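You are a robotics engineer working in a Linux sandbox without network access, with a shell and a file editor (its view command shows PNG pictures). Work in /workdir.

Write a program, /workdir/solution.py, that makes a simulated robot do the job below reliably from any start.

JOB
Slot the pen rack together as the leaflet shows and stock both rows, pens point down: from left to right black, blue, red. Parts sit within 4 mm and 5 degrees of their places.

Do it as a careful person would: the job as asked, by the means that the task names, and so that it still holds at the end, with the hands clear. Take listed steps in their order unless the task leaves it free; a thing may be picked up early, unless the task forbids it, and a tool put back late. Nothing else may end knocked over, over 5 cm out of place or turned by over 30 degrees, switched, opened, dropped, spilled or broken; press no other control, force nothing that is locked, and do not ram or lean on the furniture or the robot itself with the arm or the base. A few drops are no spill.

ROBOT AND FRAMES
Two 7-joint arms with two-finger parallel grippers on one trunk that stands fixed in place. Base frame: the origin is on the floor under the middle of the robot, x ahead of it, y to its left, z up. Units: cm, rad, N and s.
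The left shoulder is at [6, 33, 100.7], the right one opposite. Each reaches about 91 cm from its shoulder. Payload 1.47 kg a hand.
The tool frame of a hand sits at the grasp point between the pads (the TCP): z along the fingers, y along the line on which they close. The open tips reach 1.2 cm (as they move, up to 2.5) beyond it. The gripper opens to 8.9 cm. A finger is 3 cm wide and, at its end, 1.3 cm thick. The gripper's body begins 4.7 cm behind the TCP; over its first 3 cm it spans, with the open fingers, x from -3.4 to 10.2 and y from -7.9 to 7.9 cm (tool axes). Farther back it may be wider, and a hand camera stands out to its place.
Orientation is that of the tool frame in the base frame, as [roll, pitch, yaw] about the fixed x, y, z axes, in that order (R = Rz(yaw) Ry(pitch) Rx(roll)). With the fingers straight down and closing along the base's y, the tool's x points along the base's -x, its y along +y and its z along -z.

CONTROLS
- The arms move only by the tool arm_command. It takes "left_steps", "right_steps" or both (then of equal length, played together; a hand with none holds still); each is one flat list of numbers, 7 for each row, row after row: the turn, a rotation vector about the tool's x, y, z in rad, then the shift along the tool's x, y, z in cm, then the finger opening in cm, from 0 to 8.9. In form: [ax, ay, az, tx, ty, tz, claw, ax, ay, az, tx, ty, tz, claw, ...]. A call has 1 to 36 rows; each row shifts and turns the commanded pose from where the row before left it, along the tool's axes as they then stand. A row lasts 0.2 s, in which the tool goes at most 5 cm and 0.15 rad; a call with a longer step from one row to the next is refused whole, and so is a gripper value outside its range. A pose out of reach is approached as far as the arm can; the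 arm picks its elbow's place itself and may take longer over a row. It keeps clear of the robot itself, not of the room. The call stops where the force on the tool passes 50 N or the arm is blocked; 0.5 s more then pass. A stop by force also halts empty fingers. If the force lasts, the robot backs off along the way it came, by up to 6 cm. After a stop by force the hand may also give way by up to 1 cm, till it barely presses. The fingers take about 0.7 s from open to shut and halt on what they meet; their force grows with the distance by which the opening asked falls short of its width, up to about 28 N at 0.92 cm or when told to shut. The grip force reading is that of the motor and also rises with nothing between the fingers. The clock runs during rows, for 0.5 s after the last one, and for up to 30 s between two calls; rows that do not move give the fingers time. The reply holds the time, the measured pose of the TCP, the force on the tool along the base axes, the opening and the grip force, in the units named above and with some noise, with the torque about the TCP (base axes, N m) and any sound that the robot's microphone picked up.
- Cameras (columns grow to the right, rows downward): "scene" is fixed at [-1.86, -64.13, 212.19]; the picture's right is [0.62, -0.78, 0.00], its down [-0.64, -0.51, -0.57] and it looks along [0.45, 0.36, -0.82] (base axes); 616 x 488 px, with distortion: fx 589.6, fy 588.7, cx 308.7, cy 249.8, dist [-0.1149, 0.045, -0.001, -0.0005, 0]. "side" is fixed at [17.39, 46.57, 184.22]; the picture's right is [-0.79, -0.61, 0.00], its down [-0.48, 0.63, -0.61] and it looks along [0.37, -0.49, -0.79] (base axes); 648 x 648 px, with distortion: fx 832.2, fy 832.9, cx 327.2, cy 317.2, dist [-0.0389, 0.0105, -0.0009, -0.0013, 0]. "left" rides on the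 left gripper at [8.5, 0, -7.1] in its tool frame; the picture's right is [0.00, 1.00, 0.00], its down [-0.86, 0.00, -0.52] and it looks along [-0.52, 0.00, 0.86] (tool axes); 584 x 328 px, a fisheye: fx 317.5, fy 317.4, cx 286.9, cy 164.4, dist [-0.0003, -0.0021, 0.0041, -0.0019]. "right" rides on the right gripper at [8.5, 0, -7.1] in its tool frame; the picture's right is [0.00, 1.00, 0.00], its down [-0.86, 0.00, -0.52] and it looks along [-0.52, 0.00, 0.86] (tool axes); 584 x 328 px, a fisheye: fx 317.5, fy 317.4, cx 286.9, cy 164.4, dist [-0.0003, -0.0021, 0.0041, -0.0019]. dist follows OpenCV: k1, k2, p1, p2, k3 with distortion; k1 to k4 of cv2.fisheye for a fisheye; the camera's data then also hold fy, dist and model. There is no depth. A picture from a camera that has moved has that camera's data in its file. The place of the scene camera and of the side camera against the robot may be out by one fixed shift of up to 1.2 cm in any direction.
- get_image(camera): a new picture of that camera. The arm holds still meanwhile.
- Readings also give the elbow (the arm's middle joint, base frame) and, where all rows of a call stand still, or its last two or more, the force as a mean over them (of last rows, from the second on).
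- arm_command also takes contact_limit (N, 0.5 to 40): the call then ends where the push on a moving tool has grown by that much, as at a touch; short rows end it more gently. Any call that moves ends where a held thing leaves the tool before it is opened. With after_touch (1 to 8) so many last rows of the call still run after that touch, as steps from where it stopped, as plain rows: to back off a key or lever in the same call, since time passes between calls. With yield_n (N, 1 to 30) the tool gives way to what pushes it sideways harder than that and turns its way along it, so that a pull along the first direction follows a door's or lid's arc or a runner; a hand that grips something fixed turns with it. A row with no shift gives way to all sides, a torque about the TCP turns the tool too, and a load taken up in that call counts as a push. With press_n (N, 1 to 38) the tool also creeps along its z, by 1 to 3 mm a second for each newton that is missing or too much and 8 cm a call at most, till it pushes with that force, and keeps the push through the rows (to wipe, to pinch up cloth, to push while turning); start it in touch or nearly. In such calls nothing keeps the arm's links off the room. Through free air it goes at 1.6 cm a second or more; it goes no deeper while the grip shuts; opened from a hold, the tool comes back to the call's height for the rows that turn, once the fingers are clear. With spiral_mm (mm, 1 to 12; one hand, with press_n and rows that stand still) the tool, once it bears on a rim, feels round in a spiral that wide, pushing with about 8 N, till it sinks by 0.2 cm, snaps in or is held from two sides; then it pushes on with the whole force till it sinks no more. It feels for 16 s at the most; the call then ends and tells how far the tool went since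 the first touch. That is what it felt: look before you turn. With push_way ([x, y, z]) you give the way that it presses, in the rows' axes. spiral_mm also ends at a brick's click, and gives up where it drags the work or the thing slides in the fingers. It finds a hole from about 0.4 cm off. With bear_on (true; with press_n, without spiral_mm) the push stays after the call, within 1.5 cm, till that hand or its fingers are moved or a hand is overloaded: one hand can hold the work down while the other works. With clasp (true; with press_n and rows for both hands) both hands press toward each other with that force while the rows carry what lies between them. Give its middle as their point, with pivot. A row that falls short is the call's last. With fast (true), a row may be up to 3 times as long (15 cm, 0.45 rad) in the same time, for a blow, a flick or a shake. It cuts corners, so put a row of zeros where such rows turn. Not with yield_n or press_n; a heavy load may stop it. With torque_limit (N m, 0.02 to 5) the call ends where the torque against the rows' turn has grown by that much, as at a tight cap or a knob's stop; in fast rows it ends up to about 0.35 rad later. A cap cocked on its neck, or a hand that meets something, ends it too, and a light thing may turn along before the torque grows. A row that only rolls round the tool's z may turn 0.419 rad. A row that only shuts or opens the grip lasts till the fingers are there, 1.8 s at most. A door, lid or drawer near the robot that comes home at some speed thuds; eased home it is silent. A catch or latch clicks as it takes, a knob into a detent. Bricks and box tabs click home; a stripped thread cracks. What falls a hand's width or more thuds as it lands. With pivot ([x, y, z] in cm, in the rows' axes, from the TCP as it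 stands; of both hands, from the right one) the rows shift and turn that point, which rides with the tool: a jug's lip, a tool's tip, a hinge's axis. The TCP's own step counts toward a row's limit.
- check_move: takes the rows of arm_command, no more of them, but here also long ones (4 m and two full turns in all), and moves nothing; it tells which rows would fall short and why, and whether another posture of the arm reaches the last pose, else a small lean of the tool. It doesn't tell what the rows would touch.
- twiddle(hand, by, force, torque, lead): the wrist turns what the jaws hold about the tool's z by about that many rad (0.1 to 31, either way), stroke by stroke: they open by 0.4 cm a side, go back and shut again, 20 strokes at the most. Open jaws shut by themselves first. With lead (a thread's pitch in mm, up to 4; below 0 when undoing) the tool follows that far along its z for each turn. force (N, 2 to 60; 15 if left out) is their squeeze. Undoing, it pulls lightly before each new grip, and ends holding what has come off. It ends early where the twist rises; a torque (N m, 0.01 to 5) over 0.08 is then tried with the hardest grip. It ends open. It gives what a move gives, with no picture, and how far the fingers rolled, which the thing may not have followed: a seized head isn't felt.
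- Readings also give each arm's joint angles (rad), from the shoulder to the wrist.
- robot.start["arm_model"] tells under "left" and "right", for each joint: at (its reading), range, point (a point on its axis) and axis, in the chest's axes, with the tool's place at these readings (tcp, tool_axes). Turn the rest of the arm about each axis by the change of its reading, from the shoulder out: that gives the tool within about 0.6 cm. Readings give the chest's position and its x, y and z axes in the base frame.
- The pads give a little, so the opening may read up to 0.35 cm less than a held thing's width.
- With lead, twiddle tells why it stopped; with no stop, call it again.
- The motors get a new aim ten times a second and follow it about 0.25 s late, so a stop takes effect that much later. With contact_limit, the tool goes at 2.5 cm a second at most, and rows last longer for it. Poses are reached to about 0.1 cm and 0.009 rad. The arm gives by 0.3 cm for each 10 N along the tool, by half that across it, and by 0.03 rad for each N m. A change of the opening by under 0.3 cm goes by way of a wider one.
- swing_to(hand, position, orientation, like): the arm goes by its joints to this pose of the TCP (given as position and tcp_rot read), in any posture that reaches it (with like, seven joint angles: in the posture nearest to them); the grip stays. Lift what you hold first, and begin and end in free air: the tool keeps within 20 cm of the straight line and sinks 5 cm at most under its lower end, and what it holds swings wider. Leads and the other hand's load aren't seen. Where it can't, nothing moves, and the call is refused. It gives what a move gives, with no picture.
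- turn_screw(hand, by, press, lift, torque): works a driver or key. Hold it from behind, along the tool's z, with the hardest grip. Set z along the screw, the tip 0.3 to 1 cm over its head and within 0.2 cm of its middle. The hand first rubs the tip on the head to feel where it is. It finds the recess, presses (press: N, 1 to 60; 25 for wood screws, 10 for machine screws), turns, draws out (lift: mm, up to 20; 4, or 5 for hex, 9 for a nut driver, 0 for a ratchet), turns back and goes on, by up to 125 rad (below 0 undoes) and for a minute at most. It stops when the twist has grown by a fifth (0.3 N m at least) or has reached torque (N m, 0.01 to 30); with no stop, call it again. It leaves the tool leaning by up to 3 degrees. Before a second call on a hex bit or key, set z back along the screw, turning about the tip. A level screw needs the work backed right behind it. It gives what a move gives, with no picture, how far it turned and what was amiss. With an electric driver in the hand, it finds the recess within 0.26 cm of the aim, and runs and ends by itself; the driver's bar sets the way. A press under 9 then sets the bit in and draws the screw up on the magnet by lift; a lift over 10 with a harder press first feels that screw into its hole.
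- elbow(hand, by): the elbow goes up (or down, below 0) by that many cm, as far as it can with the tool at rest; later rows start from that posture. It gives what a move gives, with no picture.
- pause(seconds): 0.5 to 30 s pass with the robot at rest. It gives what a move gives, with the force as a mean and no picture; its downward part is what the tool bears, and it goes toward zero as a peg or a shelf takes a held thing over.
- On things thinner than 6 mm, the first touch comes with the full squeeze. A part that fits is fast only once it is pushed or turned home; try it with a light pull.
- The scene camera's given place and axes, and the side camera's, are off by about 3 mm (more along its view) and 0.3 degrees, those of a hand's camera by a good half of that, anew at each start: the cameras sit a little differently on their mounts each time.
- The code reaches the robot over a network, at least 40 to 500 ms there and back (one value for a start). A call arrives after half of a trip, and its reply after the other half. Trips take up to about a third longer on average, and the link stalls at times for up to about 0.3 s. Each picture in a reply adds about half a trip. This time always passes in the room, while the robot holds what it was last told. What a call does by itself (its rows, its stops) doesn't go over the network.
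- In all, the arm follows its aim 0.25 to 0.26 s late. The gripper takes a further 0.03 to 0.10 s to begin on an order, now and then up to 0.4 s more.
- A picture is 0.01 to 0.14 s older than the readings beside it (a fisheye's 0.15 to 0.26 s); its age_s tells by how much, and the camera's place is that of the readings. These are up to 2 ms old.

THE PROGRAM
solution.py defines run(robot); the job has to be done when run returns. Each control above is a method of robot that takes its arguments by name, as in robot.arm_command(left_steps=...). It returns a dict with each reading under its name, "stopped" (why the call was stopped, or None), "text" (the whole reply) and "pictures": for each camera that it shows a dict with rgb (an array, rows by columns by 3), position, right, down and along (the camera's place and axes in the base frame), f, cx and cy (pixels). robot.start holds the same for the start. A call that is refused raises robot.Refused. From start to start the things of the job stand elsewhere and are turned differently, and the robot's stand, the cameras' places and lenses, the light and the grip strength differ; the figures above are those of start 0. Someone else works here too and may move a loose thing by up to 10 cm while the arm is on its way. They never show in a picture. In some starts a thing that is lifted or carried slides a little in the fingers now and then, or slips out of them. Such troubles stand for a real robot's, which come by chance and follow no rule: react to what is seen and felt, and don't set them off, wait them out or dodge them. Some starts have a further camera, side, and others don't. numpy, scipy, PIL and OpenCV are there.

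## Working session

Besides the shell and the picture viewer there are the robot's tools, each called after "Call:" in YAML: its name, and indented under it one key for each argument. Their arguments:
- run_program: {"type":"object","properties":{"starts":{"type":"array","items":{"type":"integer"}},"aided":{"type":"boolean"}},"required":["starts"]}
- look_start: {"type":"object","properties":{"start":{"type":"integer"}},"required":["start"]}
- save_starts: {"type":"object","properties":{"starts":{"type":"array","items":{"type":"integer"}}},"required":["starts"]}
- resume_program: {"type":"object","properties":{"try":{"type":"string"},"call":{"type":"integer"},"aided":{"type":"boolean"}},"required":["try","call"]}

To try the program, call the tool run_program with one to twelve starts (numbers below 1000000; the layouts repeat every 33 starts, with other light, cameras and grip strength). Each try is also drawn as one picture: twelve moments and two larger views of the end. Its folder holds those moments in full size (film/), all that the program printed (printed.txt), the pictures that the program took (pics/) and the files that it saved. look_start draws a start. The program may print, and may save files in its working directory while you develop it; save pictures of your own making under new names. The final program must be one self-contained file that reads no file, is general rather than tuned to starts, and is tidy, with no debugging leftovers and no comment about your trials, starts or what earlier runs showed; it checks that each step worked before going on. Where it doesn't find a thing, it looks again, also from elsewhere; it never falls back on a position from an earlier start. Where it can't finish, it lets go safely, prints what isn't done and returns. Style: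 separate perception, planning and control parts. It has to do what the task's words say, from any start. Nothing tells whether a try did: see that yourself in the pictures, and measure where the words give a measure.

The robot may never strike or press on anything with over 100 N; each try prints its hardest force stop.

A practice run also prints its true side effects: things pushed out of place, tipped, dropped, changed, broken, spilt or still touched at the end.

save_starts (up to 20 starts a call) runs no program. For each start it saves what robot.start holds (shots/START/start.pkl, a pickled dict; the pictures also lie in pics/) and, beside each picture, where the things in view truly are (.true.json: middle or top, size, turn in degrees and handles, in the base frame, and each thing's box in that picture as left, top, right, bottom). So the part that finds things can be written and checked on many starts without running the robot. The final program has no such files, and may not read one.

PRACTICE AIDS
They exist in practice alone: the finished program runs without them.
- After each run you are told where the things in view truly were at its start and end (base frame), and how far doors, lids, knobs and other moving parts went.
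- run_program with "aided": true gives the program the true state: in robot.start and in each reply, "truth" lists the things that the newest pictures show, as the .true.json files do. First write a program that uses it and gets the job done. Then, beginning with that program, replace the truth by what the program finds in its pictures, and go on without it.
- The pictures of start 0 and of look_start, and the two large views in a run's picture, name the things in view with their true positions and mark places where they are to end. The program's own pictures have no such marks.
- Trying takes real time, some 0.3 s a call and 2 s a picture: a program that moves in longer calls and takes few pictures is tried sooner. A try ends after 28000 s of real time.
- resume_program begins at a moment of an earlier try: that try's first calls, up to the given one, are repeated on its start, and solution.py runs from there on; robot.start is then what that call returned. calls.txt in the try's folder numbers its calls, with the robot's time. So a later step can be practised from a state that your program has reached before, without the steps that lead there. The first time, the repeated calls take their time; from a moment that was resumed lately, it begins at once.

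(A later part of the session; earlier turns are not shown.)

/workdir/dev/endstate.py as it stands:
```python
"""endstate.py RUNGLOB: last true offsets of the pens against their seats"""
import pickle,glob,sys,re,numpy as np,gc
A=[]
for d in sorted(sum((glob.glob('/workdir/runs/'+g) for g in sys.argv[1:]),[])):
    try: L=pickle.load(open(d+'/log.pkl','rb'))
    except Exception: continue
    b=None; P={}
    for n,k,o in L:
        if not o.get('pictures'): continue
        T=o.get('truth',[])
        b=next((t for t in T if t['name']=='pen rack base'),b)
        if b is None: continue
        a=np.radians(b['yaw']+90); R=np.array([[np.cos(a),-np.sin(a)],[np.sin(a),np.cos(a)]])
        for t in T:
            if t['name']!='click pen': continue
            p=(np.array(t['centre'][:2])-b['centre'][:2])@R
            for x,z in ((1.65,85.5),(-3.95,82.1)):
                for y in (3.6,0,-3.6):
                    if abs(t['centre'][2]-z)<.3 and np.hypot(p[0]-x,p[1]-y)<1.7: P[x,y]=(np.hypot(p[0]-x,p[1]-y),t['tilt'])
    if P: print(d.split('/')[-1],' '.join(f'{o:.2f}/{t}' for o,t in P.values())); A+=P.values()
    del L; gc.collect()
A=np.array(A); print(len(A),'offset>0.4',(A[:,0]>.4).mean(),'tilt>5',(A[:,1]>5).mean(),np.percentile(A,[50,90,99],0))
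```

Call:
run_program:
  starts: [73,74,75,76,77,78,79,80,81,82]
  aided: true

```text
start 73: the program ran to its end; ended at 888 s after 500 calls; force stops 0; side effects: none; picture: runs/029_start73/film.png
truly, at the start (base frame, cm): side panel middle [62.2, 23.6, 80.8], turned 25.0 degrees; hole plate middle [78.1, -3.2, 75.4], turned -91.0 degrees; side panel middle [66.3, 25.5, 80.8], turned -155.0 degrees; hole plate middle [84.3, -3.3, 75.4], turned -91.0 degrees; header panel middle [70.7, 27.5, 80.8], turned -65.0 degrees; click pen middle [68.7, -16.9, 81.7], turned -95.0 degrees; click pen middle [68.5, -21.0, 81.7], turned -25.0 degrees; click pen middle [68.1, -25.0, 81.7], turned 45.0 degrees; click pen middle [73.4, -17.1, 81.7], turned 115.0 degrees; click pen middle [73.0, -21.4, 81.7], turned -175.0 degrees; click pen middle [72.7, -25.7, 81.7], turned -105.0 degrees; arm sleeve pack middle [38.0, 65.0, 98.1], turned -6.0 degrees; arm sleeve pack middle [22.0, 65.0, 98.1], turned -1.0 degrees; arm sleeve pack middle [6.0, 65.0, 98.1], turned 4.0 degrees; pen block middle [70.7, -21.1, 76.5], turned -95.0 degrees; pen rack base middle [66.0, -3.0, 76.7], turned -90.0 degrees
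truly, at the end (base frame, cm): side panel middle [65.9, -9.6, 80.8], turned -90.0 degrees; hole plate middle [61.9, -3.1, 80.2], turned -90.0 degrees; side panel middle [65.9, 3.6, 80.8], turned -90.0 degrees; hole plate middle [67.6, -3.0, 83.6], turned -90.0 degrees; header panel middle [70.9, -3.0, 89.0], turned -90.0 degrees; click pen middle [62.1, -6.5, 82.1], turned -151.0 degrees; click pen middle [62.1, 0.6, 82.1], turned -34.0 degrees; click pen middle [67.8, -3.1, 85.5], turned -40.0 degrees; click pen middle [62.3, -2.8, 82.1], turned 0.0 degrees; click pen middle [67.2, -6.3, 85.5], turned -168.0 degrees; click pen middle [67.8, 0.4, 85.5], turned 172.0 degrees; arm sleeve pack middle [38.0, 65.0, 98.1], turned -6.0 degrees; arm sleeve pack middle [22.0, 65.0, 98.1], turned -1.0 degrees; arm sleeve pack middle [6.0, 65.0, 98.1], turned 4.0 degrees
The rack is put together and stocked.

start 74: the program ran to its end; ended at 983 s after 564 calls; force stops 0; side effects: none; picture: runs/029_start74/film.png
truly, at the start (base frame, cm): side panel middle [67.4, 24.8, 80.8], turned -7.0 degrees; hole plate middle [76.4, -5.9, 75.4], turned -87.0 degrees; side panel middle [71.8, 24.2, 80.8], turned 173.0 degrees; hole plate middle [82.6, -5.5, 75.4], turned -87.0 degrees; header panel middle [76.7, 23.6, 80.8], turned -97.0 degrees; click pen middle [65.2, -18.4, 81.7], turned -94.0 degrees; click pen middle [65.1, -22.5, 81.7], turned -24.0 degrees; click pen middle [64.7, -26.5, 81.7], turned 46.0 degrees; click pen middle [70.0, -18.5, 81.7], turned 116.0 degrees; click pen middle [69.6, -22.8, 81.7], turned -174.0 degrees; click pen middle [69.4, -27.1, 81.7], turned -104.0 degrees; arm sleeve pack middle [33.0, 70.0, 98.1], turned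 -6.0 degrees; arm sleeve pack middle [17.0, 70.0, 98.1], turned -1.0 degrees; date bag middle [31.0, 70.6, 65.4], turned 3.0 degrees; pen block middle [67.3, -22.6, 76.5], turned -94.0 degrees; pen rack base middle [61.0, 2.0, 76.7], turned -90.0 degrees
truly, at the end (base frame, cm): side panel middle [61.0, -4.6, 80.8], turned -90.0 degrees; hole plate middle [57.0, 1.9, 80.2], turned -90.0 degrees; side panel middle [60.9, 8.6, 80.8], turned -90.0 degrees; hole plate middle [62.6, 2.0, 83.6], turned -90.0 degrees; header panel middle [66.0, 2.1, 89.0], turned -90.0 degrees; click pen middle [63.0, -1.5, 85.5], turned -10.0 degrees; click pen middle [57.3, 5.2, 82.1], turned -35.0 degrees; click pen middle [62.8, 1.9, 85.5], turned -10.0 degrees; click pen middle [57.1, 2.0, 82.1], turned 150.0 degrees; click pen middle [56.7, -1.6, 82.1], turned 55.0 degrees; click pen middle [62.7, 5.9, 85.5], turned 164.0 degrees
The rack is put together and stocked.

start 75: the program ran to its end; ended at 1076 s after 574 calls; force stops 0; side effects: none; picture: runs/029_start75/film.png
truly, at the start (base frame, cm): side panel middle [54.9, 39.2, 80.8], turned 6.0 degrees; hole plate middle [76.9, 22.3, 75.4], turned -102.0 degrees; side panel middle [59.4, 39.8, 80.8], turned -174.0 degrees; hole plate middle [83.0, 21.0, 75.4], turned -102.0 degrees; header panel middle [64.2, 40.3, 80.8], turned -84.0 degrees; click pen middle [67.1, -5.4, 81.7], turned -123.0 degrees; click pen middle [65.0, -8.9, 81.7], turned -53.0 degrees; click pen middle [62.8, -12.3, 81.7], turned 17.0 degrees; click pen middle [71.2, -7.7, 81.7], turned 87.0 degrees; click pen middle [68.8, -11.4, 81.7], turned 157.0 degrees; click pen middle [66.6, -15.0, 81.7], turned -133.0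 degrees; arm sleeve pack middle [33.0, 80.0, 98.1], turned -6.0 degrees; arm sleeve pack middle [17.0, 80.0, 98.1], turned -1.0 degrees; date bag middle [31.0, 80.6, 65.4], turned 3.0 degrees
truly, at the end (base frame, cm): side panel middle [60.8, 5.5, 80.8], turned -90.0 degrees; hole plate middle [62.5, 12.0, 83.6], turned -90.0 degrees; side panel middle [60.9, 18.7, 80.8], turned -90.0 degrees; hole plate middle [56.9, 12.1, 80.2], turned -90.0 degrees; header panel middle [65.9, 12.1, 89.0], turned -90.0 degrees; click pen middle [62.3, 8.2, 85.5], turned -157.0 degrees; click pen middle [56.7, 16.0, 82.1], turned 24.0 degrees; click pen middle [57.2, 12.0, 82.1], turned 20.0 degrees; click pen middle [62.7, 11.9, 85.5], turned 20.0 degrees; click pen middle [56.5, 8.2, 82.1], turned 160.0 degrees; click pen middle [62.1, 15.4, 85.5], turned 157.0 degrees; panel holder middle [59.4, 39.8, 75.0], turned -83.0 degrees; arm sleeve pack middle [33.0, 80.0, 98.1], turned -6.0 degrees
Trouble: the pen and the rack do not show as they should.
The rack is put together and stocked.

start 76: the program ran to its end; ended at 1116 s after 626 calls; force stops 0; side effects: none; picture: runs/029_start76/film.png
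truly, at the start (base frame, cm): side panel middle [65.4, 29.5, 80.8], turned 9.0 degrees; hole plate middle [80.9, 4.8, 75.4], turned -95.0 degrees; side panel middle [69.8, 30.2, 80.8], turned -171.0 degrees; hole plate middle [87.1, 4.2, 75.4], turned -95.0 degrees; header panel middle [74.6, 30.9, 80.8], turned -81.0 degrees; click pen middle [64.6, -13.6, 81.7], turned -73.0 degrees; click pen middle [65.9, -17.5, 81.7], turned -3.0 degrees; click pen middle [67.1, -21.4, 81.7], turned 67.0 degrees; click pen middle [69.0, -12.0, 81.7], turned 137.0 degrees; click pen middle [70.3, -16.1, 81.7], turned -153.0 degrees; click pen middle [71.7, -20.2, 81.7], turned -83.0 degrees; arm sleeve pack middle [38.0, 70.0, 97.6]; arm sleeve pack middle [22.0, 70.0, 98.1], turned -1.0 degrees; date bag middle [36.0, 70.6, 65.4], turned 3.0 degrees; date bag middle [11.6, 70.9, 65.4], turned -2.0 degrees
truly, at the end (base frame, cm): side panel middle [66.0, -4.6, 80.8], turned -90.0 degrees; hole plate middle [67.6, 2.0, 83.6], turned -90.0 degrees; side panel middle [66.0, 8.6, 80.8], turned -90.0 degrees; hole plate middle [62.1, 2.1, 80.2], turned -90.0 degrees; header panel middle [71.0, 2.1, 89.0], turned -90.0 degrees; click pen middle [67.9, -2.0, 85.5], turned -57.0 degrees; click pen middle [68.0, 5.4, 85.5], turned 39.0 degrees; click pen middle [67.5, 1.7, 85.5], turned 5.0 degrees; click pen middle [62.3, 2.4, 82.1], turned 165.0 degrees; click pen middle [61.7, -1.1, 82.0], turned 140.0 degrees; click pen middle [62.4, 5.5, 82.1], turned -64.0 degrees; arm sleeve pack middle [38.0, 70.0, 97.6]; arm sleeve pack middle [22.0, 70.0, 98.1], turned -1.0 degrees
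The rack is put together and stocked.

start 77: the program ran to its end; ended at 1001 s after 603 calls; force stops 0; side effects: none; picture: runs/029_start77/film.png
truly, at the start (base frame, cm): side panel middle [62.8, 18.4, 80.8], turned 13.0 degrees; hole plate middle [81.8, -15.9, 75.4], turned -60.0 degrees; side panel middle [67.2, 19.3, 80.8], turned -167.0 degrees; hole plate middle [87.1, -12.8, 75.4], turned -60.0 degrees; header panel middle [71.9, 20.4, 80.8], turned -77.0 degrees; click pen middle [65.5, -22.1, 81.7], turned -79.0 degrees; click pen middle [66.4, -26.1, 81.7], turned -9.0 degrees; click pen middle [67.2, -30.1, 81.7], turned 61.0 degrees; click pen middle [70.1, -20.9, 81.7], turned 131.0 degrees; click pen middle [70.9, -25.2, 81.7], turned -159.0 degrees; click pen middle [71.9, -29.4, 81.7], turned -89.0 degrees; arm sleeve pack middle [38.0, 60.0, 98.1], turned -6.0 degrees; arm sleeve pack middle [22.0, 60.0, 98.1], turned -1.0 degrees; date bag middle [36.0, 60.6, 65.4], turned 3.0 degrees
truly, at the end (base frame, cm): side panel middle [65.9, -14.6, 80.8], turned -90.0 degrees; hole plate middle [61.9, -8.0, 80.2], turned -90.0 degrees; side panel middle [65.9, -1.4, 80.8], turned -90.0 degrees; hole plate middle [67.5, -7.9, 83.6], turned -90.0 degrees; header panel middle [70.9, -7.9, 89.0], turned -90.0 degrees; click pen middle [67.8, -12.0, 85.5], turned -75.0 degrees; click pen middle [62.0, -4.4, 82.1], turned -42.0 degrees; click pen middle [67.7, -8.1, 85.5], turned -10.0 degrees; click pen middle [62.3, -7.7, 82.1], turned 15.0 degrees; click pen middle [61.7, -11.8, 82.1], turned -155.0 degrees; click pen middle [67.4, -3.9, 85.4], turned 163.0 degrees; arm sleeve pack middle [38.0, 60.0, 98.1],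 turned -6.0 degrees; arm sleeve pack middle [22.0, 60.0, 98.1], turned -1.0 degrees; arm sleeve pack middle [6.0, 60.0, 98.1], turned 4.0 degrees
The rack is put together and stocked.

start 78: the program ran to its end; ended at 1173 s after 682 calls; force stops 0; side effects: none; picture: runs/029_start78/film.png
truly, at the start (base frame, cm): side panel middle [57.7, 28.8, 80.8], turned 27.0 degrees; hole plate middle [72.6, 7.3, 75.4], turned -89.0 degrees; side panel middle [61.7, 30.8, 80.8], turned -153.0 degrees; hole plate middle [78.8, 7.5, 75.4], turned -89.0 degrees; header panel middle [66.0, 33.0, 80.8], turned -63.0 degrees; click pen middle [59.8, -15.6, 81.7], turned -64.0 degrees; click pen middle [61.7, -19.2, 81.7], turned 6.0 degrees; click pen middle [63.5, -22.9, 81.7], turned 76.0 degrees; click pen middle [63.9, -13.3, 81.7], turned 146.0 degrees; click pen middle [65.8, -17.2, 81.7], turned -144.0 degrees; click pen middle [67.8, -21.0, 81.7], turned -74.0 degrees; pen rack base middle [61.0, 7.0, 76.7], turned -90.0 degrees; panel holder middle [61.7, 30.8, 75.0], turned -63.0 degrees
truly, at the end (base frame, cm): side panel middle [60.9, 0.4, 80.8], turned -90.0 degrees; hole plate middle [62.5, 7.1, 83.6], turned -90.0 degrees; side panel middle [60.9, 13.6, 80.8], turned -90.0 degrees; hole plate middle [57.0, 7.0, 80.2], turned -90.0 degrees; header panel middle [65.9, 7.1, 89.0], turned -90.0 degrees; click pen middle [62.9, 3.7, 85.5], turned -43.0 degrees; click pen middle [56.8, 11.0, 82.1], turned 12.0 degrees; click pen middle [62.4, 7.3, 85.5], turned -5.0 degrees; click pen middle [57.0, 7.3, 82.1], turned 152.0 degrees; click pen middle [57.2, 3.5, 82.1], turned 55.0 degrees; click pen middle [62.0, 10.4, 85.4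], turned 135.0 degrees; arm sleeve pack middle [33.0, 75.0, 98.1], turned -6.0 degrees; arm sleeve pack middle [17.0, 75.0, 98.1], turned -1.0 degrees; panel holder middle [61.7, 30.8, 75.0], turned -63.0 degrees
Trouble: the blue pen of the back row does not go in.
Trouble: the blue pen of the back row does not sit in its place.
Trouble: the pen block is not where it was.
The rack is put together and stocked.

start 79: the program ran to its end; ended at 1683 s after 1028 calls; force stops 0; side effects: none; picture: runs/029_start79/film.png
truly, at the start (base frame, cm): side panel middle [56.5, 24.1, 80.8], turned -14.0 degrees; hole plate middle [76.0, -7.0, 75.4], turned -88.0 degrees; side panel middle [60.9, 23.0, 80.8], turned 166.0 degrees; hole plate middle [82.2, -6.7, 75.4], turned -88.0 degrees; header panel middle [65.6, 21.8, 80.8], turned -104.0 degrees; click pen middle [60.6, -17.1, 81.7], turned -88.0 degrees; click pen middle [60.8, -21.2, 81.7], turned -18.0 degrees; click pen middle [60.9, -25.3, 81.7], turned 52.0 degrees; click pen middle [65.3, -16.7, 81.7], turned 122.0 degrees; click pen middle [65.4, -21.1, 81.7], turned -168.0 degrees; click pen middle [65.6, -25.4, 81.7], turned -98.0 degrees; panel holder middle [60.9, 23.0, 75.0], turned -104.0 degrees; pen rack base middle [61.0, -3.0, 76.7], turned -90.0 degrees
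truly, at the end (base frame, cm): side panel middle [61.0, -10.0, 80.8], turned -90.0 degrees; hole plate middle [62.6, -3.6, 83.7], turned -90.0 degrees; side panel middle [60.9, 3.2, 80.8], turned -90.0 degrees; hole plate middle [57.1, -3.3, 80.3], turned -90.0 degrees; header panel middle [66.0, -3.5, 89.1], turned -90.0 degrees; click pen middle [62.4, -7.8, 85.3], turned -16.0 degrees; click pen middle [60.9, -21.2, 81.7], turned -18.0 degrees; click pen middle [62.8, -4.2, 85.3], turned -15.0 degrees; click pen middle [56.8, -3.8, 82.0], turned -15.0 degrees; click pen middle [86.7, -35.6, 74.5], turned 89.0 degrees; click pen middle [62.8, -0.5, 85.3], turned 165.0 degrees; arm sleeve pack middle [33.0, 65.0, 98.1], turned -6.0 degrees; arm sleeve pack middle [17.0, 65.0, 98.1], turned -1.0 degrees
Trouble: the red pen of the front row does not go in.
Trouble: the red pen of the front row does not go in.
Trouble: the red pen of the front row does not go in.
solution.py:2480: UserWarning: Gimbal lock detected. Setting third angle to zero since it is not possible to uniquely determine all angles.
  self.grip(transfer, [giver.look()])
Trouble: the red pen of the front row does not go in.
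Trouble: the red pen of the front row does not go in.
Trouble: the red pen of the front row does not go in.
Trouble: the red pen of the front row does not go in.
Not in place: black pen of the front row, red pen of the front row.
The rack leans to one side.

start 80: the program ran to its end; ended at 856 s after 541 calls; force stops 0; side effects: none; picture: runs/029_start80/film.png
truly, at the start (base frame, cm): side panel middle [54.4, 22.4, 80.8], turned 0.0 degrees; hole plate middle [74.8, 7.5, 75.4], turned -98.0 degrees; side panel middle [58.9, 22.4, 80.8], turned -180.0 degrees; hole plate middle [81.0, 6.6, 75.4], turned -98.0 degrees; header panel middle [63.7, 22.4, 80.8], turned -90.0 degrees; click pen middle [63.2, -17.8, 81.7], turned -55.0 degrees; click pen middle [65.7, -21.1, 81.7], turned 15.0 degrees; click pen middle [68.0, -24.5, 81.7], turned 85.0 degrees; click pen middle [67.0, -14.9, 81.7], turned 155.0 degrees; click pen middle [69.4, -18.5, 81.7], turned -135.0 degrees; click pen middle [71.9, -22.0, 81.7], turned -65.0 degrees; panel holder middle [58.9, 22.4, 75.0], turned -90.0 degrees; pen rack base middle [61.0, 2.0, 76.7], turned -90.0 degrees
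truly, at the end (base frame, cm): side panel middle [60.9, 8.6, 80.8], turned -90.0 degrees; hole plate middle [62.5, 2.0, 83.6], turned -90.0 degrees; side panel middle [60.9, -4.6, 80.8], turned -90.0 degrees; hole plate middle [56.9, 2.0, 80.2], turned -90.0 degrees; header panel middle [65.9, 2.0, 89.0], turned -90.0 degrees; click pen middle [62.6, -1.4, 85.5], turned -25.0 degrees; click pen middle [62.3, 6.0, 85.5], turned 20.0 degrees; click pen middle [62.7, 2.1, 85.5], turned 38.0 degrees; click pen middle [56.5, 1.8, 82.1], turned 124.0 degrees; click pen middle [57.1, -1.5, 82.1], turned -91.0 degrees; click pen middle [56.6, 5.7, 82.1], turned -75.0 degrees; arm sleeve pack middle [33.0, 70.0, 98.1], turned -6.0 degrees; panel holder middle [58.8, 22.4, 75.0], turned -90.0 degrees
The rack is put together and stocked.

start 81: the program ran to its end; ended at 1097 s after 588 calls; force stops 0; side effects: none; picture: runs/029_start81/film.png
truly, at the start (base frame, cm): side panel middle [57.8, 22.2, 80.8], turned 27.0 degrees; hole plate middle [74.2, -0.2, 75.4], turned -93.0 degrees; side panel middle [61.9, 24.3, 80.8], turned -153.0 degrees; hole plate middle [80.4, -0.5, 75.4], turned -93.0 degrees; header panel middle [66.2, 26.5, 80.8], turned -63.0 degrees; click pen middle [60.3, -18.6, 81.7], turned -78.0 degrees; click pen middle [61.3, -22.6, 81.7], turned -8.0 degrees; click pen middle [62.2, -26.6, 81.7], turned 62.0 degrees; click pen middle [64.9, -17.3, 81.7], turned 132.0 degrees; click pen middle [65.8, -21.6, 81.7], turned -158.0 degrees; click pen middle [66.8, -25.8, 81.7], turned -88.0 degrees; panel holder middle [61.9, 24.3, 75.0], turned -63.0 degrees; pen rack base middle [61.0, 2.0, 76.7], turned -90.0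 degrees
truly, at the end (base frame, cm): side panel middle [60.9, -4.6, 80.8], turned -90.0 degrees; hole plate middle [62.5, 2.0, 83.6], turned -90.0 degrees; side panel middle [60.9, 8.6, 80.8], turned -90.0 degrees; hole plate middle [57.0, 2.0, 80.2], turned -90.0 degrees; header panel middle [66.0, 1.9, 89.0], turned -90.0 degrees; click pen middle [62.9, -1.2, 85.4], turned -45.0 degrees; click pen middle [57.3, 5.6, 82.1], turned -18.0 degrees; click pen middle [62.2, 2.4, 85.4], turned -14.0 degrees; click pen middle [57.2, 2.2, 82.1], turned 150.0 degrees; click pen middle [57.3, -1.3, 82.1], turned 51.0 degrees; click pen middle [62.0, 6.1, 85.4], turned 166.0 degrees; arm sleeve pack middle [33.0, 70.0, 98.1], turned -6.0 degrees; arm sleeve pack middle [17.0, 70.0, 98.1], turned -1.0 degrees
The rack is put together and stocked.

start 82: the program ran to its end; ended at 928 s after 553 calls; force stops 0; side effects: none; picture: runs/029_start82/film.png
truly, at the start (base frame, cm): side panel middle [65.2, 15.8, 80.8], turned -3.0 degrees; hole plate middle [72.5, -4.7, 75.4], turned -90.0 degrees; side panel middle [69.7, 15.6, 80.8], turned 177.0 degrees; hole plate middle [78.7, -4.7, 75.4], turned -90.0 degrees; header panel middle [74.6, 15.3, 80.8], turned -93.0 degrees; click pen middle [58.6, -23.3, 81.7], turned -70.0 degrees; click pen middle [60.2, -27.1, 81.7], turned 0.0 degrees; click pen middle [61.6, -30.9, 81.7], turned 70.0 degrees; click pen middle [63.0, -21.4, 81.7], turned 140.0 degrees; click pen middle [64.4, -25.5, 81.7], turned -150.0 degrees; click pen middle [66.0, -29.5, 81.7], turned -80.0 degrees; panel holder middle [69.7, 15.6, 75.0], turned -93.0 degrees; arm sleeve pack middle [33.0, 60.0, 98.1], turned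 -6.0 degrees; pen rack base middle [61.0, -8.0, 76.7], turned -90.0 degrees
truly, at the end (base frame, cm): side panel middle [60.9, -14.6, 80.8], turned -90.0 degrees; hole plate middle [62.5, -8.0, 83.6], turned -90.0 degrees; side panel middle [60.9, -1.4, 80.8], turned -90.0 degrees; hole plate middle [56.9, -8.0, 80.2], turned -90.0 degrees; header panel middle [65.9, -8.0, 89.0], turned -90.0 degrees; click pen middle [62.9, -11.9, 85.5], turned -14.0 degrees; click pen middle [57.3, -4.2, 82.1], turned -24.0 degrees; click pen middle [62.7, -8.1, 85.5], turned -9.0 degrees; click pen middle [56.5, -8.3, 82.1], turned 165.0 degrees; click pen middle [56.9, -11.9, 82.1], turned -140.0 degrees; click pen middle [62.7, -4.1, 85.5], turned 155.0 degrees; arm sleeve pack middle [33.0, 60.0, 98.1], turned -6.0 degrees; arm sleeve pack middle [17.0, 60.0, 98.1], turned -1.0 degrees; pen block middle [62.3, -26.3, 76.5], turned -70.0 degrees
The rack is put together and stocked.
```

```bash
cd /workdir; python3 dev/endstate.py '029*'; for s in 75 78 79; do echo == $s; grep -n "TROUBLE\|SQUARE\|FOUND\|HANDOVER\|SEATED\|JUMP\|cpu" runs/029_start$s/notes.txt | cut -c1-170; done; grep -h cpu runs/029*/notes.txt
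```

```text
029_start73 0.54/4 0.18/0 0.25/5 0.32/3 0.11/4 0.05/0
029_start74 0.30/4 0.18/0 0.36/3 0.35/4 0.05/3 0.47/4
029_start75 0.32/0 0.18/0 0.49/4 0.47/4 0.25/0 0.49/3
029_start76 0.40/4 0.34/4 0.47/4 0.61/9 0.47/6 0.36/3
029_start77 0.52/8 0.18/0 0.47/4 0.46/4 0.05/0 0.32/0
029_start78 0.59/10 0.34/4 0.46/4 0.27/0 0.30/3 0.43/7
029_start79 1.13/15 1.23/14 1.11/14 0.81/10
029_start80 0.47/4 0.18/0 0.21/0 0.18/3 0.49/3 0.36/5
029_start81 0.82/11 0.60/10 0.47/9 0.39/2 0.25/3 0.25/2
029_start82 0.34/4 0.18/0 0.46/3 0.54/5 0.40/3 0.30/0
58 offset>0.4 0.46551724137931033 tilt>5 0.20689655172413793 [[ 0.36400549  4.        ]
 [ 0.60455414 10.        ]
 [ 1.17006829 14.43      ]]
== 75
116:[96 188s] SEATED right side panel
178:[141 267s] SEATED left side panel
238:[184 335s] SEATED front hole plate
304:[227 407s] SEATED back hole plate
378:[271 491s] SEATED header
480:[324 584s] JUMP -0.39 -0.054 177 210 108 235
543:[353 641s] TROUBLE the pen and the rack do not show as they should
589:[384 697s] SEATED red pen of the back row
590:[386 697s] JUMP 0.59 0.009 75 91 63 104
650:[421 763s] SEATED blue pen of the back row
699:[454 827s] SEATED black pen of the back row
748:[487 888s] SEATED black pen of the front row
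797:[520 952s] SEATED blue pen of the front row
846:[553 1015s] SEATED red pen of the front row
896:[574 1076s] cpu 153 rss 258
== 78
117:[97 185s] SEATED right side panel
180:[143 259s] SEATED left side panel
258:[194 330s] SEATED front hole plate
324:[237 392s] SEATED back hole plate
371:[269 445s] JUMP -0.22 -0.027 120 147 80 172
434:[295 500s] SEATED header
483:[328 570s] SEATED black pen of the back row
585:[380 644s] JUMP -0.36 -0.067 107 137 77 140
683:[414 690s] TROUBLE the blue pen of the back row does not go in
726:[445 738s] SEATED blue pen of the back row
727:[447 738s] JUMP 0.7 -0.0 67 95 46 105
755:[464 767s] TROUBLE the blue pen of the back row does not sit in its place
792:[486 803s] FOUND pen blue [62.46  7.02 78.35 -0.   -2.13 -6.4 ] astray False base blue pen of the back row
843:[519 866s] SEATED red pen of the back row
893:[553 926s] SEATED red pen of the front row
907:[560 939s] TROUBLE the pen block is not where it was
1010:[626 1052s] SEATED blue pen of the front row
1059:[660 1117s] SEATED black pen of the front row
1111:[682 1173s] cpu 225 rss 457
== 79
117:[97 184s] SEATED right side panel
172:[140 248s] SEATED left side panel
232:[183 316s] SEATED front hole plate
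298:[226 376s] SEATED back hole plate
372:[270 460s] SEATED header
421:[304 533s] SEATED black pen of the back row
470:[337 588s] SEATED blue pen of the back row
519:[370 644s] SEATED red pen of the back row
711:[460 793s] SEATED blue pen of the front row
712:[462 793s] JUMP 0.35 -0.005 153 204 103 208
776:[499 859s] JUMP -0.41 -0.053 88 112 58 114
788:[503 866s] JUMP -0.25 -0.074 105 144 64 116
921:[552 938s] TROUBLE the red pen of the front row does not go in
994:[594 1004s] TROUBLE the red pen of the front row does not go in
1171:[682 1125s] JUMP 0.24 -0.032 93 136 63 133
1183:[686 1130s] JUMP -0.25 -0.062 96 123 54 104
1226:[700 1145s] TROUBLE the red pen of the front row does not go in
1241:[715 1162s] HANDOVER pen right [  53.06   12.76   83.77 -102.16   -9.25 -105.77]
1261:[740 1218s] HANDOVER pen left [ 60.52  24.98  86.48 156.95  14.4    6.22]
1332:[786 1287s] TROUBLE the red pen of the front row does not go in
1409:[833 1359s] TROUBLE the red pen of the front row does not go in
1424:[848 1381s] HANDOVER pen right [ 55.79  16.43  84.88 108.59  25.88  82.05]
1444:[871 1429s] HANDOVER pen left [  68.94   16.6    91.92 -169.35   -4.34  -21.47]
1657:[974 1580s] TROUBLE the red pen of the front row does not go in
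1726:[1016 1640s] TROUBLE the red pen of the front row does not go in
1735:[1028 1683s] cpu 256 rss 551
[500 888s] cpu 118 rss 234
[564 983s] cpu 146 rss 259
[574 1076s] cpu 153 rss 258
[626 1116s] cpu 152 rss 327
[603 1001s] cpu 144 rss 328
[682 1173s] cpu 225 rss 457
[1028 1683s] cpu 256 rss 551
[541 856s] cpu 132 rss 249
[588 1096s] cpu 151 rss 260
[553 928s] cpu 140 rss 327
```

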